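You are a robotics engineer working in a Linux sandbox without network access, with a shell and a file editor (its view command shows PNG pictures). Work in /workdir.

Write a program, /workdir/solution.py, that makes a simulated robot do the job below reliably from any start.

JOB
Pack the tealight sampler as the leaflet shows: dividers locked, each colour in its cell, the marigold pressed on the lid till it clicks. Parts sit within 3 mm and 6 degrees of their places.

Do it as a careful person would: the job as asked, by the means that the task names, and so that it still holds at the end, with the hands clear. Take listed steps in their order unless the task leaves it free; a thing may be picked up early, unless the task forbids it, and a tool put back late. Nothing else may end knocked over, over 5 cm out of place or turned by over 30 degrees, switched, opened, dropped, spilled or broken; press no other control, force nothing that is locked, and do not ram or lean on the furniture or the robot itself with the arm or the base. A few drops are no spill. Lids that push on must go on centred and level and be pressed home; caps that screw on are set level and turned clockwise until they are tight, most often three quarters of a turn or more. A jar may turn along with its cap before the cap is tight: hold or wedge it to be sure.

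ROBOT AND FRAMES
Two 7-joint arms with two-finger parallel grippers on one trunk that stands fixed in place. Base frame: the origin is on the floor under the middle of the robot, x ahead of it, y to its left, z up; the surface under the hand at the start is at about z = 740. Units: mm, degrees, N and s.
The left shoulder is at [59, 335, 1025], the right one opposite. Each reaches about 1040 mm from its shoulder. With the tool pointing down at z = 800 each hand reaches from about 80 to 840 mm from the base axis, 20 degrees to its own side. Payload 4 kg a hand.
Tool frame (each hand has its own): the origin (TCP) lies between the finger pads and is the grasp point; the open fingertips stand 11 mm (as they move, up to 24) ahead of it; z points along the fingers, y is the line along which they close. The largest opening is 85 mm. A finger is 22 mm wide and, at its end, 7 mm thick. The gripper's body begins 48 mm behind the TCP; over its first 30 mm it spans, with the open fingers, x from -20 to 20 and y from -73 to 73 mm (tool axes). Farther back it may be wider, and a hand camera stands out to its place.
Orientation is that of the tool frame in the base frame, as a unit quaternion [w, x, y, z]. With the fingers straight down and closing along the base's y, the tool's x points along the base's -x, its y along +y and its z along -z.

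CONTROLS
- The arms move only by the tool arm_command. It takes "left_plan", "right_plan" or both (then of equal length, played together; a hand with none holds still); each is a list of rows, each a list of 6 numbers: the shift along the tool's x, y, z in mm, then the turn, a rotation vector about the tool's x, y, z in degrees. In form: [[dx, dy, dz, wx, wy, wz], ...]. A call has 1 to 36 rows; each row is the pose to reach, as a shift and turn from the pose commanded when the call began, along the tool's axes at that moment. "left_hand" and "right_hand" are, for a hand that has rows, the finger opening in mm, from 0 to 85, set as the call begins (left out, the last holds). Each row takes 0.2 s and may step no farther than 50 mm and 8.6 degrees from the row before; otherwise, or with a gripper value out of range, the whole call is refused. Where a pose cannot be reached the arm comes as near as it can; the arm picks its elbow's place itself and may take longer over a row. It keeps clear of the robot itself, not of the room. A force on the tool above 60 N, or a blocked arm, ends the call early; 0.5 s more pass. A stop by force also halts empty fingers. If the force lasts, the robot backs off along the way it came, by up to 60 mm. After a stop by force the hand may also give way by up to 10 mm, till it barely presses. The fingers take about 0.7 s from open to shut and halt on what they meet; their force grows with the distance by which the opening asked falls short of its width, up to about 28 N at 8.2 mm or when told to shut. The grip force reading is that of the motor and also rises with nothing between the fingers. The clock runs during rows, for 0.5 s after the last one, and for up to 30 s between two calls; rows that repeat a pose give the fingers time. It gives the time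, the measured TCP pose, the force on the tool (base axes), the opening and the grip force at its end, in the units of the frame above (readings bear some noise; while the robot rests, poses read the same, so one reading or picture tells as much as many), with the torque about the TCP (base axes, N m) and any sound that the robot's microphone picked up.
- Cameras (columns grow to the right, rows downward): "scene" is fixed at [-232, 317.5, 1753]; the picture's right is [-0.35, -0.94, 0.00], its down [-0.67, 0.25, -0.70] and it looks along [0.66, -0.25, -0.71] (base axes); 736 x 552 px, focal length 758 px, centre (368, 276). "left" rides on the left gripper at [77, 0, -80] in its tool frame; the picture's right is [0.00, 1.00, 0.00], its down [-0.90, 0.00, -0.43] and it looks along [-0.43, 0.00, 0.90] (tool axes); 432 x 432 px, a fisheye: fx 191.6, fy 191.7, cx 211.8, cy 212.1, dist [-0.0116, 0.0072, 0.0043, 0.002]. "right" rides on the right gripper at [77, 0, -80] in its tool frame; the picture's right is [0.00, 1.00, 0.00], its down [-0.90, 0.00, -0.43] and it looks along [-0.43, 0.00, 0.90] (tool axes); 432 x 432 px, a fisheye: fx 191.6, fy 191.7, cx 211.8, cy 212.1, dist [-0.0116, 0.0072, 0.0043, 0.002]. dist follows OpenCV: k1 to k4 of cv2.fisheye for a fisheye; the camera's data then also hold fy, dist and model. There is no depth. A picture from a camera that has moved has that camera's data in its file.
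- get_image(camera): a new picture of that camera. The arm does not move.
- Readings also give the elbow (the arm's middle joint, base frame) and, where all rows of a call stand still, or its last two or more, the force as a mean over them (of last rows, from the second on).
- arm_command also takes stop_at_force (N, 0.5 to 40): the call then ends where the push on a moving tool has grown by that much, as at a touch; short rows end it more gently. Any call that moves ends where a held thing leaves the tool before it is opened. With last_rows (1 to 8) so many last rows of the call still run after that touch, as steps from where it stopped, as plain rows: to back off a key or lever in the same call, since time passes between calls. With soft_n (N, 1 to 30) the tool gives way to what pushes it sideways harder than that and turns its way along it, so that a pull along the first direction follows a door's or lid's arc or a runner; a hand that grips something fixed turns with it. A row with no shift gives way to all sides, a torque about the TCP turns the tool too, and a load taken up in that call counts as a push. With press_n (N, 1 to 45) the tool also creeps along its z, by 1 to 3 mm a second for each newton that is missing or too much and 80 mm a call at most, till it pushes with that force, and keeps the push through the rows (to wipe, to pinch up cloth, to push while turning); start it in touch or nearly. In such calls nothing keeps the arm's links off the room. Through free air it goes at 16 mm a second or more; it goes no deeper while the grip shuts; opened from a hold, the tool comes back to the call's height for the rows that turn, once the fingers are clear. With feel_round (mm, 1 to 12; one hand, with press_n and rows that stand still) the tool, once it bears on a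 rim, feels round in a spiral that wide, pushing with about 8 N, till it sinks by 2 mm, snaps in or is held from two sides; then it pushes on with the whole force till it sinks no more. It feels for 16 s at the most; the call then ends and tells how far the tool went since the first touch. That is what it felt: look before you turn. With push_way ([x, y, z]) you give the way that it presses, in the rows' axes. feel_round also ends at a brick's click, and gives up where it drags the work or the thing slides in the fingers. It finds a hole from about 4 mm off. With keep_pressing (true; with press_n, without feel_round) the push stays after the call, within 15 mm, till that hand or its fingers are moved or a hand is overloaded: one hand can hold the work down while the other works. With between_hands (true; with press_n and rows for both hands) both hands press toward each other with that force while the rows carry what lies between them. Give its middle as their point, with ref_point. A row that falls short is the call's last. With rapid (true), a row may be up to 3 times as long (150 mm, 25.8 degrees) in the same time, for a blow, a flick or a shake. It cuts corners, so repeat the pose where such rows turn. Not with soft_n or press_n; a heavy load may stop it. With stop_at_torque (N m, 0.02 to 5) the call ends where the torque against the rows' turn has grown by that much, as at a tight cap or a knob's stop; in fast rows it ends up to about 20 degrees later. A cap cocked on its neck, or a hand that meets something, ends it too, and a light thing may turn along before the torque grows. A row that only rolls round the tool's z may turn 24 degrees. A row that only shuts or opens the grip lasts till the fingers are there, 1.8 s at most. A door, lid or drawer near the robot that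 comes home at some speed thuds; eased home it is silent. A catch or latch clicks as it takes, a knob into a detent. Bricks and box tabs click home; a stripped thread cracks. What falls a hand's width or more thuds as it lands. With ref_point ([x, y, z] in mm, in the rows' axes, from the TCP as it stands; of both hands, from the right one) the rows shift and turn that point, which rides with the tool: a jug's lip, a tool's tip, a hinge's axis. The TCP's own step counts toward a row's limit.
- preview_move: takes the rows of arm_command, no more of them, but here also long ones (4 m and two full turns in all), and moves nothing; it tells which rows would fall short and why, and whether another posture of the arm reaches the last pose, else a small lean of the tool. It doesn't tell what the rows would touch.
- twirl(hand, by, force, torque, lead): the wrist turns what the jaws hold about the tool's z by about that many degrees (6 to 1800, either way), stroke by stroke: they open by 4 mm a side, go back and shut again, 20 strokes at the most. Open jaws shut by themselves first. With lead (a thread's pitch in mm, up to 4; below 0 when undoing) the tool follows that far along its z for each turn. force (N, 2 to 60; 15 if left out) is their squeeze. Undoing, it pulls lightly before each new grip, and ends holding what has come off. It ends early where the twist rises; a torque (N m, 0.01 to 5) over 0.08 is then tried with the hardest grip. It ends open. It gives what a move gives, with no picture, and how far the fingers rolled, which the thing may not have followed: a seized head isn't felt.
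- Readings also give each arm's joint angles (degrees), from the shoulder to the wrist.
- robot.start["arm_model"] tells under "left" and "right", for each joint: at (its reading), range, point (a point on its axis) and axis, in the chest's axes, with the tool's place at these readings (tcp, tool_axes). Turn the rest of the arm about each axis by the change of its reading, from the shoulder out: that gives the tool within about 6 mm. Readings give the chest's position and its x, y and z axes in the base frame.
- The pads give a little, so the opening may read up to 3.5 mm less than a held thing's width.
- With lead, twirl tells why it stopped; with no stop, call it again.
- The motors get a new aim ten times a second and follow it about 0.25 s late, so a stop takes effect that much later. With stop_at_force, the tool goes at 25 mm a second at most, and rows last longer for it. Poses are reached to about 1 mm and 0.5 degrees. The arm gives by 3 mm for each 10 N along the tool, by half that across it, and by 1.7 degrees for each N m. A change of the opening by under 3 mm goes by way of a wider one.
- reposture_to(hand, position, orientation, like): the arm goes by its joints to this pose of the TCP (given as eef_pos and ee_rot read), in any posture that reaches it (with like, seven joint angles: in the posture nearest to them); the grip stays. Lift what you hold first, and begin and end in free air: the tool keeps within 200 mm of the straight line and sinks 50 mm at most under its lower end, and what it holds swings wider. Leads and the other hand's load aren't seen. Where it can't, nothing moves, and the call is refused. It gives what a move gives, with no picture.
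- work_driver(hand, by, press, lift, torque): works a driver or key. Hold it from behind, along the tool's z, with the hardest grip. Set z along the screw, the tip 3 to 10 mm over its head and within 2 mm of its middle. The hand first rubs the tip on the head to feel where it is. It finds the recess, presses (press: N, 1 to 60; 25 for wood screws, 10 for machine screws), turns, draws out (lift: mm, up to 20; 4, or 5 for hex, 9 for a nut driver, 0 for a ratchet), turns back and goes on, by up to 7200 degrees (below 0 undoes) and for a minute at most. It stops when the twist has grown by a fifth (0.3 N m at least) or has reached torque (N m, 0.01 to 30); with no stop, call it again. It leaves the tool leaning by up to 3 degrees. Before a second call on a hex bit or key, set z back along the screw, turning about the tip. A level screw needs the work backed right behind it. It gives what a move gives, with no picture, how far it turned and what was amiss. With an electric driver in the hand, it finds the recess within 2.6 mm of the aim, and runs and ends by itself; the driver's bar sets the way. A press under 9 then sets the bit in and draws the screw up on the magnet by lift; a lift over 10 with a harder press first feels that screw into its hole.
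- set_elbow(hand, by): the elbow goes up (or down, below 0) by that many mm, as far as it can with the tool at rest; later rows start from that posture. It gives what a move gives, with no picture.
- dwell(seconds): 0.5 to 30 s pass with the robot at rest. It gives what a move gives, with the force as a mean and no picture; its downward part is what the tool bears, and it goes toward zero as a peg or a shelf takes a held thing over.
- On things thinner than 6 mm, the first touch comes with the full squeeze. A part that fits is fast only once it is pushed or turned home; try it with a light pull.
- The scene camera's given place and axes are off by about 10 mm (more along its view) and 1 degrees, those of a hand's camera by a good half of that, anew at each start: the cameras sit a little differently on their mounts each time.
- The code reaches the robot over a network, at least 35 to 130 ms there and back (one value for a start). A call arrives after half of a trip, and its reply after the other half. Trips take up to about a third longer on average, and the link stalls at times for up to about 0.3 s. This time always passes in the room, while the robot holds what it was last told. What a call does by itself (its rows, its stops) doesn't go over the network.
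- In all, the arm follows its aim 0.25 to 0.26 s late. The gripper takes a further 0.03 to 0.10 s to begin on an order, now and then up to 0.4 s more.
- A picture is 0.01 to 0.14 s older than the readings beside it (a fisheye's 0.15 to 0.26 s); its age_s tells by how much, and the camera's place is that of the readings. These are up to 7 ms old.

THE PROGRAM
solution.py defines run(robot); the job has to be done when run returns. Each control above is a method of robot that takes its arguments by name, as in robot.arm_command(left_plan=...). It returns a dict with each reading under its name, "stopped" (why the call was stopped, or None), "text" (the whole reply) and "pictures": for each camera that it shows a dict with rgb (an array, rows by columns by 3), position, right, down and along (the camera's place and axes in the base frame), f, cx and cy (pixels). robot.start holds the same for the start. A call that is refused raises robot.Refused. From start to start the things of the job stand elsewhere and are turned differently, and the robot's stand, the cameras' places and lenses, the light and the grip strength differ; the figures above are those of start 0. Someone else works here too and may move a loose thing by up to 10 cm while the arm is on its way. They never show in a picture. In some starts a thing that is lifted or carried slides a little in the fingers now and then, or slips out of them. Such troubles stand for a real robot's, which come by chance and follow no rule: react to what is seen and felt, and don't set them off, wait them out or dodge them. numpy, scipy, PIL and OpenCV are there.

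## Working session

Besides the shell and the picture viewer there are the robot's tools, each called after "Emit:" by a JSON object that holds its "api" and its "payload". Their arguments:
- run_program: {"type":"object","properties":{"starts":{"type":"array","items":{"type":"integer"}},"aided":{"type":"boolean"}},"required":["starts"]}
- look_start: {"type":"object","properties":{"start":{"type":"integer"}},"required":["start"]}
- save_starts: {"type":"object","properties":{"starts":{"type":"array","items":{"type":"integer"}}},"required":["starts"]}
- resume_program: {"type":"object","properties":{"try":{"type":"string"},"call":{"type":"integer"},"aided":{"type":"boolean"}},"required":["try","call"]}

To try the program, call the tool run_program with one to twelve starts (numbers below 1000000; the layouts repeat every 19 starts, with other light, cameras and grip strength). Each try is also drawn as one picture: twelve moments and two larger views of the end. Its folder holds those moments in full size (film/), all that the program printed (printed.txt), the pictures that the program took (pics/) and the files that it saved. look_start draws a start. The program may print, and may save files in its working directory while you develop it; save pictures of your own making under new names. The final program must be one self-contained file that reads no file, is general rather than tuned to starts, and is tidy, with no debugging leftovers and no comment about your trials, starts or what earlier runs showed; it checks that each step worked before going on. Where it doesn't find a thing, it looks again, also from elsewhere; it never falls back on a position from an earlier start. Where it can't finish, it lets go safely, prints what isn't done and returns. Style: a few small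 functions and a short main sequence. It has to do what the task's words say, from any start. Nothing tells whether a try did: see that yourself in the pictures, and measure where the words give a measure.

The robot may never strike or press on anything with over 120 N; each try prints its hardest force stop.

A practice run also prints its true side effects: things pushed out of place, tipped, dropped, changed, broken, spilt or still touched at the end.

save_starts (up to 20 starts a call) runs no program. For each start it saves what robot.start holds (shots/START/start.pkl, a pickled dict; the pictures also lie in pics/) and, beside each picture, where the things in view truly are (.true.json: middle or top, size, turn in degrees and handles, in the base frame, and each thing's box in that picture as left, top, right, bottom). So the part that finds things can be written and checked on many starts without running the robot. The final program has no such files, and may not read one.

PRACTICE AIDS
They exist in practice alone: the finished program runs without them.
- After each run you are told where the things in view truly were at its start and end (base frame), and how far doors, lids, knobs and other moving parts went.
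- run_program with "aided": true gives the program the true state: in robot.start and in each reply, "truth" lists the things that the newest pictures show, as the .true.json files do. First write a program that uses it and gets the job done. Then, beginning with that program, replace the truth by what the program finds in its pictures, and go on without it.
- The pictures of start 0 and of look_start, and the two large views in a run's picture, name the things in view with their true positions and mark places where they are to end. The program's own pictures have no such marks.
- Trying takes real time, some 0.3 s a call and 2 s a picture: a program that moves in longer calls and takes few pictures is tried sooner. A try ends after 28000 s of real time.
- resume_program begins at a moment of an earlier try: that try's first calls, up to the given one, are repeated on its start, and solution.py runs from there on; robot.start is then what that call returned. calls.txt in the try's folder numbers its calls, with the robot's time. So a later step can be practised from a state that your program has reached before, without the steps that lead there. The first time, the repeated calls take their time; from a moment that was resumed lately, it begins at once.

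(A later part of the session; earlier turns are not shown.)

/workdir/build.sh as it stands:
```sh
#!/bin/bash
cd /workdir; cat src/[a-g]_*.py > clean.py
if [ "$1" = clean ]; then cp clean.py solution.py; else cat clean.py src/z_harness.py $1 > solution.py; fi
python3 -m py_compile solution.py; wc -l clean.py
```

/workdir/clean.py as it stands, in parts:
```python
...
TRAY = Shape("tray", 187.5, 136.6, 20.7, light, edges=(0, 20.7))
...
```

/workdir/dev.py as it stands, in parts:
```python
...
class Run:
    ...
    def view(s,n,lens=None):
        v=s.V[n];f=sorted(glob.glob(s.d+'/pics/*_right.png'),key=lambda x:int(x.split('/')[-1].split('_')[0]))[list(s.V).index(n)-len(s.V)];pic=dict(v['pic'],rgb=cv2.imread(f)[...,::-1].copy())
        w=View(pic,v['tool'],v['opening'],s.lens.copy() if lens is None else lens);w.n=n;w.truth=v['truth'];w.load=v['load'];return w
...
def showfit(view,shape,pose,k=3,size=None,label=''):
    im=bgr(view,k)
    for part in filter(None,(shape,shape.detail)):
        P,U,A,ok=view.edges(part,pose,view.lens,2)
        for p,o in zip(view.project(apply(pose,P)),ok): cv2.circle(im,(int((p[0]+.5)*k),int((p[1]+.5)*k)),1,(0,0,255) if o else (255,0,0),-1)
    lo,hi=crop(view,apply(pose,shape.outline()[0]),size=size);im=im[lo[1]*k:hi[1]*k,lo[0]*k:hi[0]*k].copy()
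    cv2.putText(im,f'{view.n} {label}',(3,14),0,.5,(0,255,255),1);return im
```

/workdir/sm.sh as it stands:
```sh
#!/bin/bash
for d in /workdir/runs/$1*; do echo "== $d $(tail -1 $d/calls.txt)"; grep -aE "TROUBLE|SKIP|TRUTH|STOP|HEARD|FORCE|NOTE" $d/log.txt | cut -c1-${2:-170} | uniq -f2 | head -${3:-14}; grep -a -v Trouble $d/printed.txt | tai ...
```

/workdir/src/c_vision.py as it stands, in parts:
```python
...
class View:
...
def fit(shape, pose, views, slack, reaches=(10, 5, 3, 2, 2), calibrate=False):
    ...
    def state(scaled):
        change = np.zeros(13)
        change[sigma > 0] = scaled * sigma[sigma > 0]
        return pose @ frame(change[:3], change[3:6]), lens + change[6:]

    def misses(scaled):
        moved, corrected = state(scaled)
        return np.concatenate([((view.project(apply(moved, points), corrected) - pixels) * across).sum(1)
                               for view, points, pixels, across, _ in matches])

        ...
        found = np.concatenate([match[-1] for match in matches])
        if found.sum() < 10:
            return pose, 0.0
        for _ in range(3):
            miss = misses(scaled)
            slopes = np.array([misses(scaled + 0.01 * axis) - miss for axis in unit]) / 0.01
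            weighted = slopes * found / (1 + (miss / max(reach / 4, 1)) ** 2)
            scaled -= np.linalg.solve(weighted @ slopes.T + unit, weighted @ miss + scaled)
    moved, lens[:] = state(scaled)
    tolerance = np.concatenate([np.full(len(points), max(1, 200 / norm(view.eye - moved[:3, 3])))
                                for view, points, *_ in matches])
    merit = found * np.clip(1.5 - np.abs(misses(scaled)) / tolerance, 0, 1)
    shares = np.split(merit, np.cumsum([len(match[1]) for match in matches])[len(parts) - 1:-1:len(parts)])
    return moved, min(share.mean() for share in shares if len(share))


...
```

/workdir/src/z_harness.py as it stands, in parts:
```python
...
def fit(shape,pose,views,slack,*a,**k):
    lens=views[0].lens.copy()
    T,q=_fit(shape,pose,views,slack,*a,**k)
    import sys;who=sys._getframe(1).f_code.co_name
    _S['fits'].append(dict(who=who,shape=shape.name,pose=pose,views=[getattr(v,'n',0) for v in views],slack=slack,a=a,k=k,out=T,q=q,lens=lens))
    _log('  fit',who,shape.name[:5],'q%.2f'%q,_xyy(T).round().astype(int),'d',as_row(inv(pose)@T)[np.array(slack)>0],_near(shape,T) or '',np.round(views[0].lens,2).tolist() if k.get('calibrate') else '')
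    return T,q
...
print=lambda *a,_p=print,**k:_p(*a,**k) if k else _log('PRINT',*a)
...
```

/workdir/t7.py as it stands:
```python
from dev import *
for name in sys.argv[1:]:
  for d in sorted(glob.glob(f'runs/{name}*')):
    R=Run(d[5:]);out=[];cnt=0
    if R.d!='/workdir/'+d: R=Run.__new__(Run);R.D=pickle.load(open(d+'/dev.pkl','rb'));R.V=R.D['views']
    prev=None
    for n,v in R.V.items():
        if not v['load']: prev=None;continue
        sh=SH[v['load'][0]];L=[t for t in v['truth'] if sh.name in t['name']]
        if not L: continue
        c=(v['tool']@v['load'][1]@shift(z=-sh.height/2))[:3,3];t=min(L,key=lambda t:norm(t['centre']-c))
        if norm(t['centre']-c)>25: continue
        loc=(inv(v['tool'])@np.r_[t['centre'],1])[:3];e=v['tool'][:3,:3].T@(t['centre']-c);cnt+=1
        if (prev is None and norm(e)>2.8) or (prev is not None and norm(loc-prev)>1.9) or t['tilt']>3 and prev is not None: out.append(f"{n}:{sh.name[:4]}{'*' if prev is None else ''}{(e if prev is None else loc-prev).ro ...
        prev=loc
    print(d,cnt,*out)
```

```bash
cd /workdir && cat mont.py; python3 - <<'E'
from dev import *
R=Run('021_start2')
f=[f for f in R.fits if f['who']=='calibrate'][0]
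lens=np.array([-1.44, -0.01, 1.84, 0.06, 0.24, -0.51, 1.06])
vs=[R.view(n,lens) for n in f['views']]
ims=[]
for v in vs:
    T,q=fit(TRAY,f['out'],[v],(0.01,0.01,0,0,0,0.01),(2,))
    print(v.n,q)
    ims.append(cv2.resize(showfit(v,TRAY,f['out'],k=2,size=(300,300),label='%.2f'%q),(500,500)))
cv2.imwrite('m.png',np.vstack([np.hstack(ims[:3]),np.hstack(ims[3:]+[ims[0]*0])]))
E
```

```text
import sys,cv2,numpy as np
def mont(files,out,cols,scale=1.0,crop=None):
    ims=[]
    for f in files:
        im=cv2.imread(f) if isinstance(f,str) else f
        if crop: im=im[crop[1]:crop[3],crop[0]:crop[2]]
        im=cv2.resize(im,None,fx=scale,fy=scale,interpolation=cv2.INTER_CUBIC if scale>1 else cv2.INTER_AREA)
        if isinstance(f,str): cv2.putText(im,f[-28:],(3,14),0,0.45,(0,255,255),1)
        ims.append(im)
    h=max(i.shape[0] for i in ims);w=max(i.shape[1] for i in ims)
    rows=(len(ims)+cols-1)//cols
    M=np.zeros((rows*h,cols*w,3),np.uint8)
    for k,i in enumerate(ims): M[k//cols*h:k//cols*h+i.shape[0],k%cols*w:k%cols*w+i.shape[1]]=i
    cv2.imwrite(out,M)
if __name__=='__main__':
    mont(sys.argv[4:],sys.argv[1],int(sys.argv[2]),float(sys.argv[3]))
14 0.9843803171029764
16 1.0
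18 1.0
20 0.9866666666666667
22 1.0
```

View /workdir/m.png

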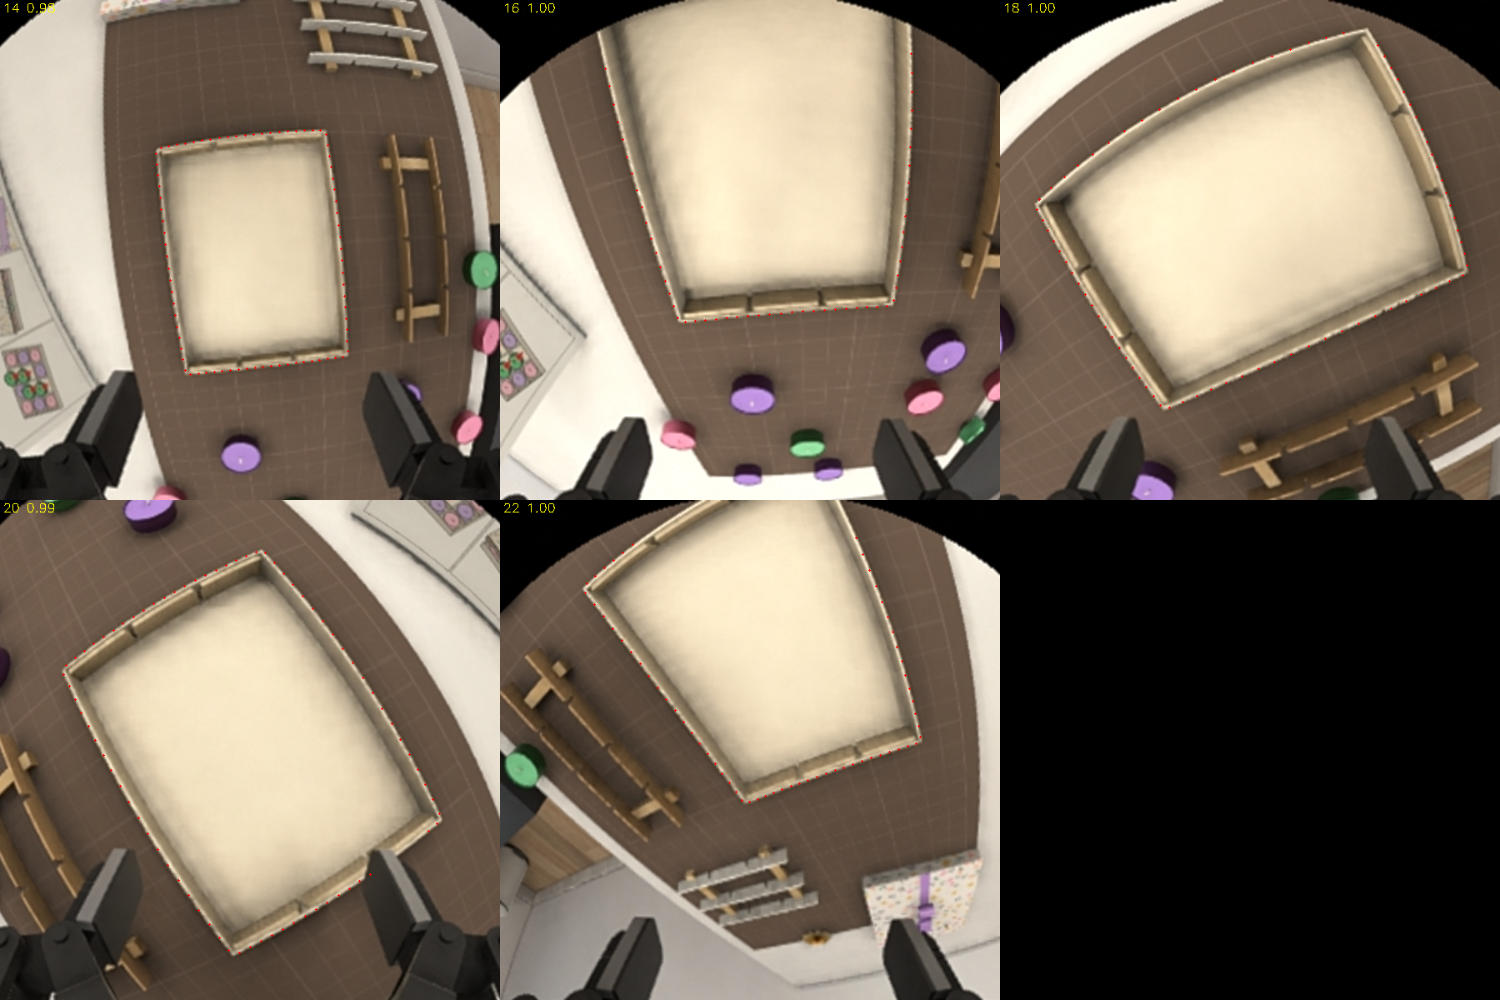

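```bash
cd /workdir && python3 - <<'E'
s=open('src/c_vision.py').read()
s=s.replace("""    moved, lens[:] = state(scaled)
""","""    miss = np.abs(misses(scaled))
    moved, lens[:] = state(scaled)
""").replace("1.5 - np.abs(misses(scaled)) / tolerance","1.5 - miss / tolerance")
open('src/c_vision.py','w').write(s)
E
./build.sh
```

```text
1225 clean.py
```

Emit:
{"api": "run_program", "payload": {"starts": [2,3], "aided": true}}

```text
start 2: the program ran to its end; ended at 719 s after 375 calls; force stops 0; side effects: none; picture: runs/022_start2/film.png
truly, at the start (base frame, mm): sampler tray middle [454.0, -450.0, 758.0], turned -90.0 degrees; long divider middle [284.0, -450.0, 760.0], turned -90.0 degrees; long divider middle [324.0, -450.0, 760.0], turned -90.0 degrees; short divider middle [319.0, -623.0, 760.0], turned 0.0 degrees; short divider middle [319.0, -665.0, 760.0], turned 0.0 degrees; short divider middle [319.0, -707.0, 760.0], turned 0.0 degrees; rose tealight middle [577.0, -196.0, 756.0], turned 118.0 degrees; lavender tealight middle [488.0, -261.0, 756.0], turned 69.0 degrees; mint tealight middle [441.0, -166.0, 756.0], turned 102.0 degrees; rose tealight middle [217.0, -344.0, 753.0], turned -141.0 degrees; lavender tealight middle [518.0, -87.0, 756.0], turned -70.0 degrees; mint tealight middle [293.0, -94.0, 756.0], turned 86.0 degrees; mint tealight middle [225.0, -142.0, 756.0], turned -23.0 degrees; lavender tealight middle [325.0, -296.0, 756.0], turned 97.0 degrees; rose tealight middle [326.0, -233.0, 756.0], turned 24.0 degrees; mint tealight middle [232.0, -416.0, 756.0], turned 123.0 degrees
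truly, at the end (base frame, mm): sampler tray middle [456.0, -446.0, 758.0], turned -89.0 degrees; long divider middle [478.0, -445.0, 759.0], turned -88.0 degrees; long divider middle [433.0, -447.0, 759.0], turned -89.0 degrees; short divider middle [456.0, -446.0, 759.0], turned 2.0 degrees; short divider middle [457.0, -491.0, 759.0], turned 2.0 degrees; short divider middle [455.0, -401.0, 759.0], turned 2.0 degrees; rose tealight middle [503.0, -514.0, 759.0], turned 120.0 degrees; lavender tealight middle [459.0, -515.0, 759.0], turned 72.0 degrees; mint tealight middle [459.0, -469.0, 759.0], turned 106.0 degrees; rose tealight middle [413.0, -515.0, 759.0], turned -144.0 degrees; lavender tealight middle [502.0, -422.0, 759.0], turned -70.0 degrees; mint tealight middle [503.0, -466.0, 759.0], turned 88.0 degrees; mint tealight middle [457.0, -422.0, 759.0], turned -22.0 degrees; lavender tealight middle [413.0, -468.0, 759.0], turned 104.0 degrees; rose tealight middle [411.0, -378.0, 759.0], turned 23.0 degrees; mint tealight middle [412.0, -425.0, 759.0], turned 128.0 degrees

start 3: the program ran to its end; ended at 618 s after 277 calls; force stops 0; side effects: none; picture: runs/022_start3/film.png
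truly, at the start (base frame, mm): sampler tray middle [493.0, -414.0, 758.0], turned 6.0 degrees; long divider middle [334.0, -450.0, 760.0], turned -90.0 degrees; long divider middle [374.0, -450.0, 760.0], turned -90.0 degrees; short divider middle [369.0, -623.0, 760.0], turned 0.0 degrees; short divider middle [369.0, -665.0, 760.0], turned 0.0 degrees; short divider middle [369.0, -707.0, 760.0], turned 0.0 degrees; rose tealight middle [274.0, -370.0, 755.0], turned 12.0 degrees; lavender tealight middle [528.0, -160.0, 756.0], turned -173.0 degrees; mint tealight middle [527.0, -76.0, 756.0], turned 44.0 degrees; rose tealight middle [365.0, -287.0, 756.0], turned 120.0 degrees; lavender tealight middle [646.0, -168.0, 753.0], turned -163.0 degrees; mint tealight middle [485.0, -286.0, 756.0], turned 100.0 degrees; mint tealight middle [586.0, -181.0, 756.0], turned -9.0 degrees; lavender tealight middle [274.0, -210.0, 755.0], turned -101.0 degrees; rose tealight middle [606.0, -281.0, 756.0], turned -164.0 degrees; mint tealight middle [285.0, -146.0, 756.0], turned 156.0 degrees
truly, at the end (base frame, mm): sampler tray middle [491.0, -413.0, 758.0], turned 6.0 degrees; long divider middle [493.0, -436.0, 759.0], turned 6.0 degrees; long divider middle [488.0, -391.0, 759.0], turned -174.0 degrees; short divider middle [491.0, -413.0, 759.0], turned -85.0 degrees; short divider middle [446.0, -418.0, 759.0], turned -84.0 degrees; short divider middle [535.0, -410.0, 759.0], turned -84.0 degrees; rose tealight middle [430.0, -466.0, 759.0], turned -3.0 degrees; lavender tealight middle [528.0, -160.0, 756.0], turned -173.0 degrees; mint tealight middle [527.0, -76.0, 756.0], turned 44.0 degrees; rose tealight middle [420.0, -376.0, 759.0], turned 110.0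 degrees; lavender tealight middle [646.0, -168.0, 753.0], turned -163.0 degrees; mint tealight middle [485.0, -286.0, 756.0], turned 100.0 degrees; mint tealight middle [586.0, -181.0, 756.0], turned -9.0 degrees; lavender tealight middle [274.0, -210.0, 755.0], turned -101.0 degrees; rose tealight middle [554.0, -363.0, 759.0], turned -165.0 degrees; mint tealight middle [285.0, -146.0, 756.0], turned 157.0 degrees
```

```bash
cd /workdir; ./sm.sh 022
```

```text
== /workdir/runs/022_start2 375 718.6 s get_image
  34   98    FORCE [-0.4, 0.8, 10.8]
  52  138    FORCE [-1.0, 0.0, 9.5]
  70  180    FORCE [-2.7, 0.3, 9.8]
  88  216    FORCE [-2.7, 0.0, 11.0]
 106  254    FORCE [-2.1, -0.4, 10.7]
 106  254 TROUBLE the short divider does not go into its slot [-27  38 -24 114  27  34 -13]
 121  295    FORCE [-1.8, -0.1, 9.7]
 121  295 TROUBLE the short divider does not go into its slot [ -9  35   3 115  -3  30  15]
 136  338    FORCE [-1.3, -0.2, 7.6]
 349  677    FORCE [-2.9, 0.6, 11.7]
 371  714    HEARD snap 
== /workdir/runs/022_start3 277 617.7 s arm_command
  34   96    FORCE [-0.8, -0.5, 8.4]
  52  136    FORCE [-2.0, 1.1, 11.0]
  70  175    FORCE [-0.4, 0.7, 10.9]
  88  219    FORCE [-2.4, -0.9, 10.3]
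 106  264    FORCE [-2.2, 1.1, 10.2]
 158  347 TROUBLE the rose tealight does not go into its cell [-26  56 -18  81  19  84  -3]
 176  386 TROUBLE the rose tealight does not go into its cell [-22  58 -32  84  40  88   3]
 190  418 TROUBLE the rose tealight does not go into its cell [-38  59 -38  81  28  84 -20]
 214  468 TROUBLE the rose tealight could not be pinned down [-10  40 -60 122  48  47 -30]
 238  520 TROUBLE the rose tealight does not go into its cell [-33  53 -37  84  35  59  -8]
 239  524    HEARD thud 
 239  524    STOP stopped in row 17 (right hand): the held thing left the tool; the commanded pose is now the measured one
 239  524 TROUBLE the rose tealight left the fingers [-81  47 -49  64  24  72  40]
 251  545 TROUBLE no rose tealight is in sight [-48  30 -51 115  31  49 -31]
```

View /workdir/runs/022_start2/film.png

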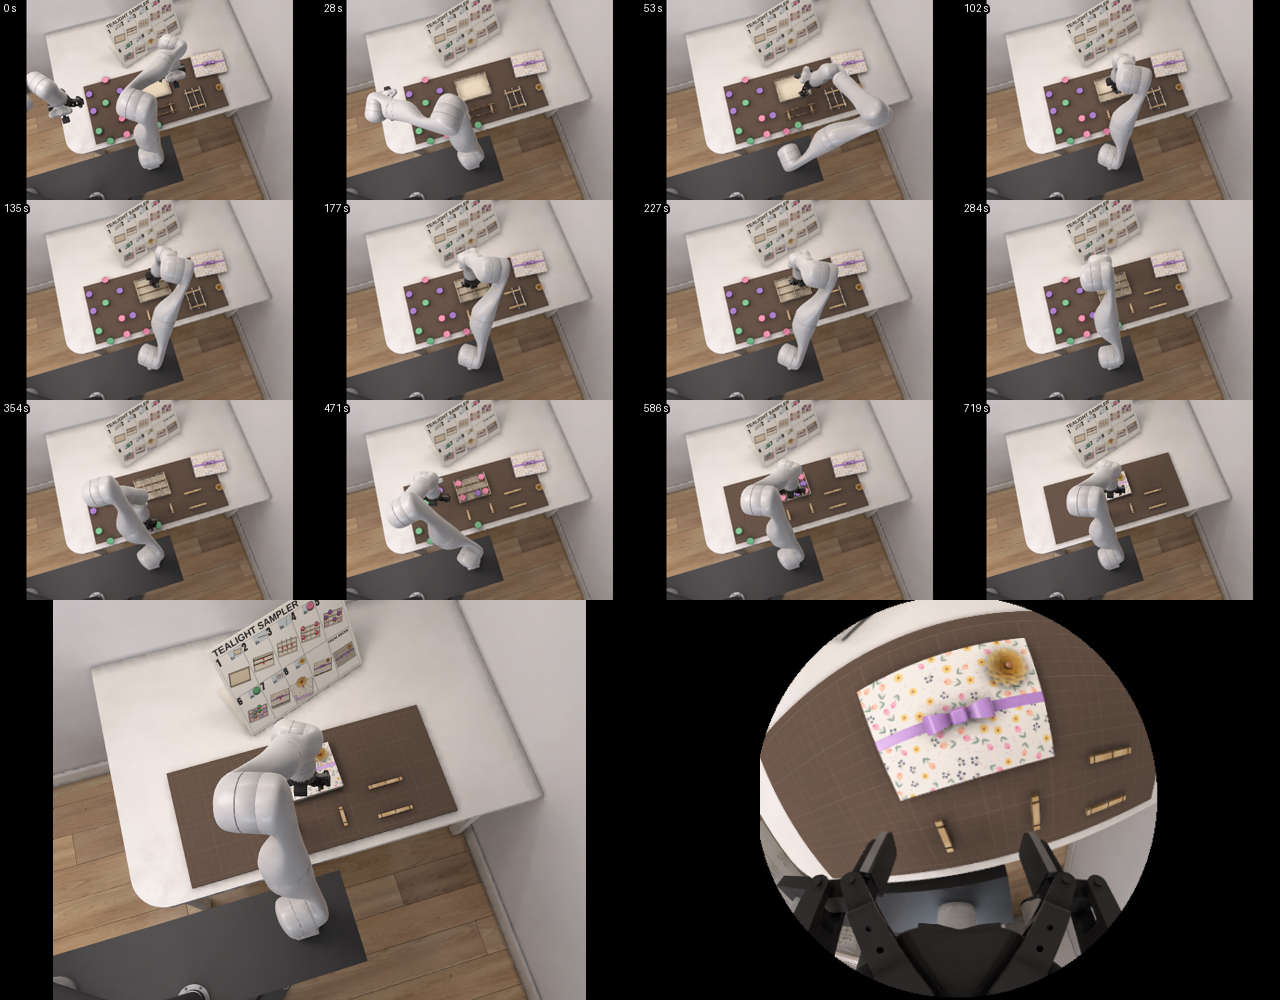

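```bash
cd /workdir && ls -la --time-style=full-iso runs/022_start2 runs/022_start3 | cut -c25-; ls runs/022_start2/pics | wc -l;  ls runs/022_start3/pics | wc -l; sed -n '/STEP fill_cell 8/,$p' runs/022_start3/log.txt | cut -c1-200 | head -100
```

```text
t    4096 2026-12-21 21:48:18.240876341 +0000 .
t    4096 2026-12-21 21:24:45.868827664 +0000 ..
t    8666 1970-01-01 00:00:00.000000000 +0000 calls.txt
t  937605 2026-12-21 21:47:48.788875325 +0000 dev.pkl
t    4096 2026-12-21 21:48:18.136876337 +0000 film
t 1211535 1970-01-01 00:00:00.000000000 +0000 film.png
t   32201 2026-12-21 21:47:48.756875324 +0000 log.txt
t   12288 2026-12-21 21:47:48.727100516 +0000 pics
t       0 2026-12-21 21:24:47.284225049 +0000 printed.txt
t   58964 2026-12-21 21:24:45.874945775 +0000 solution.py



t    4096 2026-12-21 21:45:04.804869674 +0000 .
t    4096 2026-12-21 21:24:45.868827664 +0000 ..
t    6338 1970-01-01 00:00:00.000000000 +0000 calls.txt
t  694362 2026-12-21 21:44:35.196868653 +0000 dev.pkl
t    4096 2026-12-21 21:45:04.740869672 +0000 film
t 1261038 1970-01-01 00:00:00.000000000 +0000 film.png
t   22645 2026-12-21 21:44:22.868868229 +0000 log.txt
t   12288 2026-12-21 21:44:14.163987517 +0000 pics
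t       0 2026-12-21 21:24:45.686366064 +0000 printed.txt
t   58964 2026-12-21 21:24:44.281561622 +0000 solution.py
198
172
 144  324 STEP fill_cell 8
 144  324 PICK rose tealight
 144  324   plan lean -15 skew 0 span 301 effort 0.0
 146  328   fit pick rose  q0.97 [ 274 -370  763    0    0] d [ 1.7 -1. ] vs true [ 0.3 -0.1  0.5] yaw 0.0 tilt 24 
 146  328   plan lean -15 skew 0 span 303 effort 0.0
 148  330   fit measure_disc rose  q0.31 [ 274 -370  763    0    0] d [-0.3  0.1] vs true [ 0.  -0.   0.5] yaw 0.0 tilt 24 
 148  330   fit <genexpr> rose  q0.48 [ 274 -370  755 -180    9] d [ 0.2 -0.1 -5.8 -3.2 -8. ] vs true [-1.2  0.5 -7.2] yaw 0.0 tilt 24 
 148  330   fit <genexpr> rose  q0.95 [ 270 -370  761 -180   24] d [ 3.4 -0.   1.   0.  10.1] vs true [-0.5  0.  -0.7] yaw 0.0 tilt 24 
 148  330   fit <genexpr> rose  q0.96 [ 270 -370  761 -180   24] d [ 3.1 -0.   1.7  0.  -1.8] vs true [-0.5  0.  -0.7] yaw 0.0 tilt 24 
 148  330   fit <genexpr> rose  q0.47 [ 274 -370  755 -180    9] d [ 0.2  0.  -0.  -4.2 -7.7] vs true [-1.2  0.5 -7.4] yaw 0.0 tilt 24 
 148  330   fit <genexpr> rose  q0.26 [ 273 -367  773 -179   11] d [  1.4  -2.5 -11.    8.2   7.3] vs true [-0.4  1.4 10.4] yaw 0.0 tilt 24 
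 148  330   fit <genexpr> rose  q0.96 [ 270 -370  761 -180   24] d [ 8.2 -0.  -9.2  0.  -0.9] vs true [-0.4  0.  -0.6] yaw 0.0 tilt 24 
 148  330   fit <genexpr> rose  q0.94 [ 270 -370  761  -95   24] d [  5.   -3.5 -10.7  24.8 -23.3] vs true [-0.4  0.  -0.6] yaw 0.0 tilt 24 
 148  330   fit <genexpr> rose  q0.56 [ 271 -370  763    0   21] d [  1.3  -0.1 -10.5   1.  -46.1] vs true [-0.5  0.   0.9] yaw 0.0 tilt 24 
 148  330   fit <genexpr> rose  q0.94 [ 271 -370  761   95   24] d [  5.2   3.5 -10.6 -24.3 -22.6] vs true [-0.5  0.1 -0.7] yaw 0.0 tilt 24 
 148  330   plan lean -16 skew 0 span 303 effort 0.0
 151  337   touch 3 left 0.3  err [-0.7 -0.6 -0.1 -0.2 -0.   0.2] gap 50.5 q [-20 134  24  32 -18]
 155  342   fit <genexpr> rose  q0.84 [ 429 -464  793  176    2] d [-2.  -0.1  1.3 -2. ] vs true [1.6 0.3 0.4] yaw 0.0 tilt 0 
 155  342   fit <genexpr> rose  q0.83 [ 429 -464  793  176    2] d [-7.5 -0.  -3.  -1.5] vs true [1.7 0.1 0.6] yaw 0.0 tilt 0 
 155  342   fit <genexpr> rose  q0.84 [ 429 -464  793  176    3] d [ 3.4 -0.2  5.6 -2.6] vs true [1.5 0.3 0.2] yaw 0.0 tilt 0 
 155  342   fit hover tray q0.75 [ 472 -416  769    6    0] d [-19.6  -0.8  -0.2] vs true [-19.4  -3.    0.7] yaw -0.4 tilt 0 
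 158  347   touch 3 left 6.8 stopped err [-3.5 -0.  -5.8 -0.1 -0.1  0.2] gap 37.3 q [-18  81  19  84  -3]
 158  347 TROUBLE the rose tealight does not go into its cell [-26  56 -18  81  19  84  -3]
 158  347 PRINT Trouble: the rose tealight does not go into its cell
 166  361   search ribbon 0.20(551,-666)
 168  367   fit measure_tray tray q0.62 [ 472 -415  769    6    0] d [0.9 0.9 0.2] vs true [-18.7  -2.    0.7] yaw -0.2 tilt 0 
 170  370   search tray 0.29(491,-414)
 172  373   fit measure_tray tray q0.89 [ 491 -413  769    6    0] d [ 0.3  0.5 -0.2] vs true [ 0.  -0.3  0.4] yaw -0.2 tilt 0 
 172  373   search rose tealight 0.26(357,-353) 0.25(387,-39) 0.25(359,-289) 0.23(353,-793) 0.22(387,-795) 0.22(319,-285)
 172  373   search lavender tealight 0.42(645,-167) 0.41(529,-161) 0.36(425,-69) 0.01(563,-773) 0.00(353,-91) 0.00(367,-45)
 172  373   search mint tealight 0.40(485,-285) 0.39(587,-181) 0.39(529,-75) 0.00(501,-21) 0.00(567,-29) 0.00(507,9)
 172  373   search marigold 0.00(423,-441) 0.00(367,-835) 0.00(549,-621) 0.00(579,-631) 0.00(607,-619) 0.00(519,-445)
 174  383   fit <genexpr> rose  q0.71 [ 433 -461  792 -154   11] d [-6.9 -0.3 -0.7 11.1] vs true [10.3  5.4  5.6] yaw 0.0 tilt 2 
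 174  383   fit <genexpr> rose  q0.37 [ 420 -468  799 -154    1] d [2.  0.4 2.1 0.9] vs true [-3.6 -2.  12.6] yaw 0.0 tilt 2 
 174  383   fit <genexpr> rose  q0.74 [ 427 -464  787 -154    2] d [ 5.1  0.2 -1.2  1.9] vs true [3.5 1.7 0.8] yaw 0.0 tilt 2 
 174  383   fit hover tray q0.79 [ 491 -413  769    6    0] d [0.2 0.  0.2] vs true [ 0.2 -0.2  0.4] yaw 0.0 tilt 0 
 176  386   touch 3 left 4.8 stopped err [-3.6  0.6 -3.3 -0.1 -0.  -0.2] gap 37.3 q [-32  84  40  88   3]
 176  386 TROUBLE the rose tealight does not go into its cell [-22  58 -32  84  40  88   3]
 176  386 PRINT Trouble: the rose tealight does not go into its cell
 184  401   search ribbon 0.20(551,-666)
 186  407   fit measure_tray tray q0.89 [ 491 -413  769    6    0] d [-0.   0.2 -0.2] vs true [ 0.1 -0.1  0.4] yaw -0.1 tilt 0 
 186  407   search rose tealight 0.25(323,-85) 0.24(401,-41) 0.22(401,-97) 0.20(397,-857) 0.19(329,-287) 0.18(401,-541)
 186  407   search lavender tealight 0.43(645,-167) 0.41(529,-161) 0.21(425,-69) 0.01(563,-773) 0.01(367,-85) 0.00(349,-335)
 186  407   search mint tealight 0.40(485,-285) 0.39(529,-77) 0.39(587,-181) 0.00(485,75) 0.00(589,-1) 0.00(529,-183)
 186  407   search marigold 0.00(367,-835) 0.00(421,-445) 0.00(547,-627) 0.00(467,-401) 0.00(533,-431) 0.00(575,-639)
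 188  415   fit <genexpr> rose  q0.83 [ 426 -465  794  166    7] d [ 0.1 -0.2  0.5 -7. ] vs true [ 3.4 -0.6  1.5] yaw 0.0 tilt 5 
 188  415   fit <genexpr> rose  q0.82 [ 424 -465  794  166    7] d [-3.5  0.3 -4.2 -6.3] vs true [ 1.6 -0.6  1.2] yaw 0.0 tilt 5 
 188  415   fit <genexpr> rose  q0.84 [ 426 -465  794  166    7] d [ 5.8 -0.1  4.8 -7.1] vs true [ 3.  -0.6  1.3] yaw 0.0 tilt 5 
 188  415   fit hover tray q0.82 [ 491 -414  769    6    0] d [-0.4 -0.6  0.1] vs true [-0.3 -0.7  0.4] yaw -0.0 tilt 0 
 190  418   touch 3 left 6.4 stopped err [-3.4  0.4 -5.4  0.1  0.1  0.2] gap 37.3 q [-38  81  28  84 -20]
 190  418 TROUBLE the rose tealight does not go into its cell [-38  59 -38  81  28  84 -20]
 190  418 PRINT Trouble: the rose tealight does not go into its cell
 198  433   search ribbon 0.20(551,-666)
 200  439   fit measure_tray tray q0.89 [ 491 -413  769    6    0] d [ 0.1  0.6 -0.1] vs true [-0.2 -0.1  0.4] yaw -0.2 tilt 0 
 200  439   search rose tealight 0.24(401,-39) 0.22(403,-93) 0.19(401,-855) 0.19(327,-353) 0.18(367,-857) 0.18(403,-543)
 200  439   search lavender tealight 0.42(645,-167) 0.41(529,-159) 0.21(425,-69) 0.01(323,-83) 0.01(563,-773) 0.01(375,-63)
 200  439   search mint tealight 0.40(485,-285) 0.40(589,-181) 0.40(529,-75) 0.00(481,89) 0.00(559,-17) 0.00(515,55)
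 200  439   search marigold 0.00(423,-445) 0.00(559,-647) 0.00(581,-625) 0.00(367,-837) 0.00(551,-617) 0.00(565,-433)
 202  450   fit <genexpr> rose  q0.85 [ 424 -465  791  166    0] d [ 2.1 -0.  -1.6 -0.3] vs true [0.7 0.2 0.6] yaw 0.0 tilt 0 
 202  450   fit <genexpr> rose  q0.84 [ 424 -465  791  166    0] d [-4.1 -0.  -5.2 -0.1] vs true [0.9 0.1 0.9] yaw 0.0 tilt 0 
 202  450   fit <genexpr> rose  q0.85 [ 423 -465  791  166    1] d [ 8.3 -0.1  1.9 -0.4] vs true [0.4 0.3 0.4] yaw 0.0 tilt 0 
 202  450   fit hover tray q0.84 [ 493 -413  769    6    0] d [ 2.3 -0.4  0.3] vs true [ 2.1 -0.3  0.4] yaw 0.1 tilt 0 
 204  453   touch 3 left 0.7  err [-0.4  0.4 -0.6  0.3  0.1  0.1] gap 37.3 q [-41  80  30  85 -21]
 208  458   fit measure_tray tray q1.00 [ 491 -413  769    6    0] d [-2.2  0.5 -0.3] vs true [-0.2 -0.1  0.4] yaw -0.2 tilt 0 
 208  458 STEP fill_cell 11
 208  458 PICK rose tealight
 208  458   plan lean 0 skew 0 span 408 effort 0.0
 210  461   plan lean -10 skew 0 span 356 effort 0.0
 212  464   plan lean 0 skew 0 span 421 effort 0.1
 214  468 TROUBLE the rose tealight could not be pinned down [-10  40 -60 122  48  47 -30]
 214  468 PRINT Trouble: the rose tealight could not be pinned down
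 224  484   search ribbon 0.20(551,-666)
 226  491   fit measure_tray tray q1.00 [ 491 -413  769    6    0] d [ 0.2 -0.3  0. ] vs true [ 0.  -0.3  0.4] yaw -0.2 tilt 0 
 226  491   search rose tealight 0.31(327,-85) 0.05(287,-213) 0.04(705,-479) 0.02(629,-163) 0.02(523,-179) 0.02(427,-85)
 226  491   search lavender tealight 0.43(645,-167) 0.42(423,-69) 0.41(529,-159) 0.01(563,-773) 0.00(703,-475) 0.00(697,-445)
 226  491   search mint tealight 0.43(283,-147) 0.40(485,-285) 0.39(529,-75) 0.39(589,-181) 0.00(503,25) 0.00(527,43)
 226  491   search marigold 0.16(367,-833) 0.00(519,-443) 0.00(549,-621) 0.00(467,-405) 0.00(579,-631) 0.00(557,-385)
 226  491 PICK rose tealight
 226  491   plan lean -5 skew 0 span 387 effort 0.0
 228  504   fit pick rose  q1.00 [328 -85 763   0   0] d [-0.2  0. ] vs true [-91.6 290.7  -3.5] yaw 0.0 tilt 0 
 228  504   plan lean -5 skew 0 span 391 effort 0.0
 230  506   fit measure_disc rose  q0.86 [328 -85 763   0   0] d [-0.7  0.1] vs true [-92.3 290.8  -3.5] yaw 0.0 tilt 0 
 230  506   plan lean -5 skew 0 span 391 effort 0.0
 232  510   touch 3 left 0.7  err [-0.   0.  -0.7  0.2  0.2  0.1] gap 50.0 q [-35 117  34  36 -64]
 236  517   fit <genexpr> rose  q0.93 [ 566 -451  793   -4    1] d [0.3 0.1 0.2 1. ] vs true [ 12.1 -87.6  26.8] yaw 0.0 tilt 0 
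 236  517   fit <genexpr> rose  q0.92 [ 566 -451  793   -4    1] d [ 6.9  1.1 -0.7  1.1] vs true [ 11.8 -87.8  26.5] yaw 0.0 tilt 0 
 236  517   fit <genexpr> rose  q0.90 [ 571 -450  793   -4   26] d [-1.7 -0.7  0.1 25.3] vs true [ 13.9 -87.3  26.8] yaw 0.0 tilt 0 
 236  517   fit hover tray q0.96 [ 492 -414  769    6    0] d [ 0.5 -0.8  0.2] vs true [ 0.7 -1.1  0.4] yaw -0.0 tilt 0 
 238  520   touch 3 left 2.6 stopped err [ 0.4 -0.8 -2.7 -0.1 -0.2 -0.2] gap 37.5 q [-37  84  35  59  -8]
 238  520 TROUBLE the rose tealight does not go into its cell [-33  53 -37  84  35  59  -8]
 238  520 PRINT Trouble: the rose tealight does not go into its cell
 239  524    HEARD thud 
 239  524    STOP stopped in row 17 (right hand): the held thing left the tool; the commanded pose is now the measured one
 239  524 TROUBLE the rose tealight left the fingers [-81  47 -49  64  24  72  40]
 239  524 PRINT Trouble: the rose tealight left the fingers
 249  538   search ribbon 0.20(551,-666)
 251  545   fit measure_tray tray q1.00 [ 491 -413  769    6    0] d [-0.7  0.7 -0.1] vs true [-0.1 -0.4  0.4] yaw -0.2 tilt 0 
 251  545   search rose tealight 0.05(285,-213) 0.04(705,-479) 0.02(629,-163) 0.02(523,-177) 0.02(431,-83) 0.01(565,-773)
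 251  545   search lavender tealight 0.42(645,-167) 0.42(425,-69) 0.41(529,-159) 0.01(563,-773) 0.00(703,-475) 0.00(697,-445)
 251  545   search mint tealight 0.43(283,-147) 0.40(529,-75) 0.40(589,-181) 0.40(485,-285) 0.00(497,91) 0.00(427,77)
```

```bash
cd /workdir && sed -n '/STEP draw_tray/,/STEP fill_cell 0/p' runs/022_start2/log.txt | grep -v "search\|plan lean" | cut -c1-170; python3 t7.py 018 022
```

```text
  22   57 STEP draw_tray_near
  22   57 STEP lock_divider long divider
  22   57 PICK long divider
  24   77   fit measure long  q0.98 [ 324 -450  768   90    0] d [-0.1 -1.8  0.4] vs true [ 0.1 -0.1  0. ] yaw 0.4 tilt 0 
  27   83   touch 3 left -0.1  err [-0.1 -0.1  0.1 -0.1 -0.1 -0.1] gap 18.9 q [-18 130   3  25 -61]
  31   87   fit <genexpr> long  q0.84 [ 432 -451  795   91    0] d [-0.9  0.1  0.1] vs true [-0.4 -1.4 -0.4] yaw -0.4 tilt 0 
  31   87   fit <genexpr> long  q0.28 [ 431 -444  796   91    0] d [0.  0.1 0. ] vs true [-0.5  6.4  0.8] yaw -0.4 tilt 0 
  31   87   fit <genexpr> long  q0.30 [ 432 -457  793   91    0] d [-0.   0.1  0. ] vs true [-0.5 -7.4 -1.6] yaw -0.4 tilt 0 
  31   87   fit hover tray q1.00 [ 453 -450  769   91    0] d [-0.4  0.9  0.1] vs true [-0.8 -0.3  0.6] yaw 0.5 tilt 0 
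  34   98    FORCE [-0.4, 0.8, 10.8]
  34   98   seat left -0.1 err [ 0.7  0.2 -0.   0.4  0.  -0.1] gap 2.2
  38  106   fit measure_tray tray q1.00 [ 453 -449  769   91    0] d [ 1.  -0.1  0.5] vs true [0.2 0.8 0.6] yaw 0.1 tilt 0 
  38  106   fit lock_divider long  q0.98 [ 431 -451  767   91    0] d [-1.6  0.  -0.2] vs true [ 0.  -1.2 -0. ] yaw -0.1 tilt 0 
  40  113   touch 6 left -0.3 stopped err [-0.2  0.1  0.3  0.2  0.  -0.1] gap 0.1 q [ -9 116  10  30 -81]
  40  113 STEP lock_divider long divider
  40  113 PICK long divider
  42  116   fit measure long  q0.98 [ 284 -450  768   90    0] d [ 0.  -1.8  0.3] vs true [0.1 0.1 0. ] yaw 0.3 tilt 0 
  45  122   touch 3 left -0.5  err [ 0.3 -0.2  0.4  0.1 -0.  -0. ] gap 17.9 q [-18 133  -5  25 -46]
  49  127   fit <genexpr> long  q0.84 [ 475 -449  794   91    0] d [-0.9  0.1  0. ] vs true [ 0.2 -0.8 -0.1] yaw 0.4 tilt 0 
  49  127   fit <genexpr> long  q0.28 [ 475 -441  796   91    0] d [0. 0. 0.] vs true [0.1 6.9 1.7] yaw 0.4 tilt 0 
  49  127   fit <genexpr> long  q0.82 [ 475 -452  792   91    0] d [2.5 0.1 0. ] vs true [ 0.3 -4.1 -1.9] yaw 0.4 tilt 0 
  49  127   fit hover tray q1.00 [ 453 -450  769   91    0] d [-1.   0.4  0.3] vs true [-0.2 -0.2  0.6] yaw 0.4 tilt 0 
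  52  138    FORCE [-1.0, 0.0, 9.5]
  52  138   seat left -0.2 err [ 0.1 -0.1  0.2  0.  -0.1  0. ] gap 2.0
  56  146   fit measure_tray tray q1.00 [ 452 -448  769   92    0] d [1.8 0.3 0.3] vs true [-0.5  0.6  0.6] yaw 0.7 tilt 0 
  56  146   fit lock_divider long  q1.00 [ 475 -449  767   92    0] d [-1.6 -0.4 -0. ] vs true [ 0.1 -0.3 -0. ] yaw 0.6 tilt 0 
  58  153   touch 6 left -0.1 stopped err [-0.4 -1.1  0.1  0.   0.   0.2] gap 0.1 q [ -7 108   8  35 -80]
  58  153 STEP lock_divider short divider
  58  153 PICK short divider
  60  158   fit measure short q1.00 [ 319 -623  768    0    0] d [-0.8  0.3  0.3] vs true [0.4 0.2 0. ] yaw 0.3 tilt 0 
  63  164   touch 3 left -0.1  err [ 0.5  0.3  0.1  0.  -0.  -0. ] gap 18.0 q [-27 112  33  40  16]
  67  169   fit <genexpr> short q0.97 [ 453 -448  794    2    0] d [ 0.3 -0.1  0. ] vs true [ 0.6 -0.4 -0.4] yaw -0.2 tilt 0 
  67  169   fit <genexpr> short q0.94 [ 450 -449  794    2    0] d [ 4.3 -0.2  0. ] vs true [-2.4 -0.5  0.2] yaw -0.1 tilt 0 
  67  169   fit <genexpr> short q0.92 [ 459 -448  793    2    0] d [-0.4 -0.1 -0. ] vs true [ 6.8 -0.2 -1. ] yaw -0.2 tilt 0 
  67  169   fit hover tray q1.00 [ 453 -449  769   92    0] d [-1.  -0.6  0.1] vs true [ 0.  -0.4  0.6] yaw 0.7 tilt 0 
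  70  180    FORCE [-2.7, 0.3, 9.8]
  70  180   seat left -0.1 err [ 0.4  0.   0.1 -0.2 -0.  -0.2] gap 2.1
  74  186   fit measure_tray tray q1.00 [ 452 -449  769   92    0] d [0.3 0.8 0. ] vs true [ 0.3 -0.1  0.6] yaw 0.8 tilt 0 
  74  186   fit lock_divider short q0.73 [ 452 -449  767 -178    0] d [0.3 0.2 0.5] vs true [-1.  -0.3 -0. ] yaw 0.3 tilt 0 
  76  191   touch 6 left -0.2 stopped err [ 0.4 -0.1  0.2  0.2  0.   0.3] gap 0.2 q [-27 112  29  36  -9]
  76  191 STEP lock_divider short divider
  76  191 PICK short divider
  78  194   fit measure short q1.00 [ 319 -665  768    0    0] d [-1.   0.2  0.3] vs true [0.2 0.2 0. ] yaw 0.3 tilt 0 
  81  200   touch 3 left 0.2  err [-0.1  0.4 -0.2  0.1 -0.2  0. ] gap 17.5 q [-27 109  30  37  25]
  85  205   fit <genexpr> short q1.00 [ 454 -494  794    2    0] d [-0.1 -0.1  0. ] vs true [ 0.4 -0.1 -0.4] yaw -0.3 tilt 0 
  85  205   fit <genexpr> short q1.00 [ 453 -494  794    2    0] d [ 5.3 -0.1  0. ] vs true [-1.1 -0.1 -0.4] yaw -0.4 tilt 0 
  85  205   fit <genexpr> short q1.00 [ 458 -494  794    2    0] d [-3.3 -0.1  0.1] vs true [ 4.2  0.  -0.4] yaw -0.3 tilt 0 
  85  205   fit hover tray q1.00 [ 452 -450  769   92    0] d [-1.  -0.1  0.1] vs true [ 0.4 -1.1  0.6] yaw 0.9 tilt 0 
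  88  216    FORCE [-2.7, 0.0, 11.0]
  88  216   seat left -0.2 err [ 0.5  0.2  0.2 -0.2 -0.1  0.2] gap 1.9
  92  222   fit measure_tray tray q1.00 [ 452 -451  769   92    0] d [-0.7  0.  -0. ] vs true [-0.6  0.2  0.6] yaw 0.9 tilt 0 
  92  222   fit lock_divider short q0.79 [ 452 -495  767 -178    0] d [ 1.8 -0.9  0.2] vs true [-2.  -0.2 -0. ] yaw 0.0 tilt 0 
  94  227   touch 6 left -0.1 stopped err [ 0.4  0.   0.1  0.2 -0.1 -0.3] gap 0.1 q [-26 109  28  38   0]
  94  227 STEP lock_divider short divider
  94  227 PICK short divider
  96  230   fit measure short q1.00 [ 319 -707  768    0    0] d [-1.2  0.   0.4] vs true [-0. -0.  0.] yaw 0.4 tilt 0 
  99  237   touch 3 left -0.5  err [-0.1 -0.5  0.5  0.1 -0.2 -0.3] gap 17.4 q [-26 103  28  40  32]
 103  243   fit <genexpr> short q1.00 [ 451 -406  792    2    0] d [-1.  -0.1  0. ] vs true [-1.5  0.4 -0.6] yaw -0.4 tilt 1 
 103  243   fit <genexpr> short q1.00 [ 450 -406  792    2    0] d [ 5.9 -0.1  0. ] vs true [-1.6  0.4 -0.6] yaw -0.3 tilt 1 
 103  243   fit <genexpr> short q1.00 [ 456 -405  792    2    0] d [-2.8 -0.2  0.1] vs true [ 3.7  0.5 -0.6] yaw -0.3 tilt 1 
 103  243   fit hover tray q1.00 [ 453 -451  769   92    0] d [-0.2 -0.6 -0. ] vs true [ 0.  -0.   0.6] yaw 0.8 tilt 0 
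 106  254    FORCE [-2.1, -0.4, 10.7]
 106  254   seat left 6.2 err [ 1.5  0.7 -6.2 -0.3 -0.3  0.2] gap 2.1
 106  254 TROUBLE the short divider does not go into its slot [-27  38 -24 114  27  34 -13]
 106  254 PRINT Trouble: the short divider does not go into its slot
 116  275   fit measure_tray tray q1.00 [ 453 -449  769   92    0] d [ 1.6 -0.5 -0.3] vs true [0.5 0.6 0.6] yaw 0.5 tilt 0 
 118  284   fit <genexpr> short q1.00 [ 453 -404  794    1    0] d [-0.4 -0.1  0.1] vs true [-0.9 -0.6  2.3] yaw 0.4 tilt 1 
 118  284   fit <genexpr> short q0.41 [ 446 -404  794    1    0] d [ 0.  -0.1  0. ] vs true [-7.6 -0.8  2.3] yaw 0.3 tilt 1 
 118  284   fit <genexpr> short q1.00 [ 458 -403  794    1    0] d [-2.8 -0.1  0.1] vs true [ 3.6 -0.5  2.3] yaw 0.4 tilt 1 
 118  284   fit hover tray q1.00 [ 454 -450  769   91    0] d [-0.3 -0.7 -0.1] vs true [1.2 0.4 0.6] yaw 0.4 tilt 0 
 121  295    FORCE [-1.8, -0.1, 9.7]
 121  295   seat left 8.9 err [ 0.5  0.2 -8.9 -0.2  0.3  0.1] gap 2.1
 121  295 TROUBLE the short divider does not go into its slot [ -9  35   3 115  -3  30  15]
 121  295 PRINT Trouble: the short divider does not go into its slot
 131  317   fit measure_tray tray q1.00 [ 454 -446  769   91    0] d [ 3.3  0.3 -0. ] vs true [ 0.7 -0.4  0.6] yaw 0.4 tilt 0 
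 133  326   fit <genexpr> short q1.00 [ 452 -401  795    1    0] d [-0.1 -0.   0. ] vs true [-0.8  0.1  1.8] yaw 0.4 tilt 1 
 133  326   fit <genexpr> short q0.41 [ 445 -401  795    1    0] d [ 0.  -0.1  0. ] vs true [-7.8 -0.1  1.8] yaw 0.4 tilt 1 
 133  326   fit <genexpr> short q1.00 [ 457 -401  795    1    0] d [-2.  -0.   0.1] vs true [4.3 0.2 1.8] yaw 0.4 tilt 1 
 133  326   fit hover tray q1.00 [ 454 -447  769   91    0] d [-0.4 -0.2 -0. ] vs true [ 0.9 -0.8  0.6] yaw 0.4 tilt 0 
 136  338    FORCE [-1.3, -0.2, 7.6]
 136  338   seat left 1.5 err [ 0.1  0.4 -1.5  0.1  0.2 -0. ] gap 2.1
 140  343   fit measure_tray tray q1.00 [ 454 -445  769   91    0] d [1.5 0.2 0. ] vs true [-0.3  0.8  0.6] yaw 0.4 tilt 0 
 140  343   fit lock_divider short q0.99 [ 455 -401  767 -179    0] d [-2.5  1.3  0.1] vs true [ 1.2  0.8 -0. ] yaw 0.5 tilt 0 
 142  348   touch 6 left -0.2 stopped err [ 0.1  0.1  0.2 -0.  -0.  -0. ] gap 0.1 q [ 33 116 -34  36  44]
 142  348 STEP fill_cell 0
runs/018_start1 18
runs/018_start12 35 200:rose[ 0. -1. -1.]t8 292:lave[-0. -0. -0.]t4
runs/018_start2 13
runs/018_start3 18
runs/018_start5 28
runs/018_start9 30 445:mint*[ 1.  0. -4.]t27
runs/022_start2 27 108:shor[-1. -1.  2.]t14 110:shor[ 0. -1.  1.]t6 112:shor[-0.  1. -0.]t14 114:shor[ 0. -0.  0.]t14 123:shor[-1.  0. -1.]t14 125:shor[1. 0. 0.]t6 127:shor[-0. -0. -0.]t14 129:shor[-0. -0.  0.]t14
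runs/022_start3 28 160:rose[ 0. -1.  0.]t55 162:rose[-0.  1.  0.]t55 164:rose[-1. -0.  2.]t46 166:rose[ 0.  0. -1.]t51 168:rose[-0.  0.  0.]t36 170:rose[-0. -0.  1.]t31 172:rose[ 0. -0. -1.]t36 174:rose[2. 0. 4.]t2 178:rose[ 0.  0. -0.]t50 180:rose[ 0. -0.  1.]t50 182:rose[-0. -0. -0.]t45 184:rose[-0. -0. -0.]t50 186:rose[ 0.  1. -0.]t35 188:rose[-0. -0.  1.]t5 192:rose[ 0. -0. -0.]t49 194:rose[0. 1. 0.]t49 196:rose[-1.  0. -0.]t44 198:rose[-0. -1.  1.]t47 200:rose[-0.  0. -0.]t32
```

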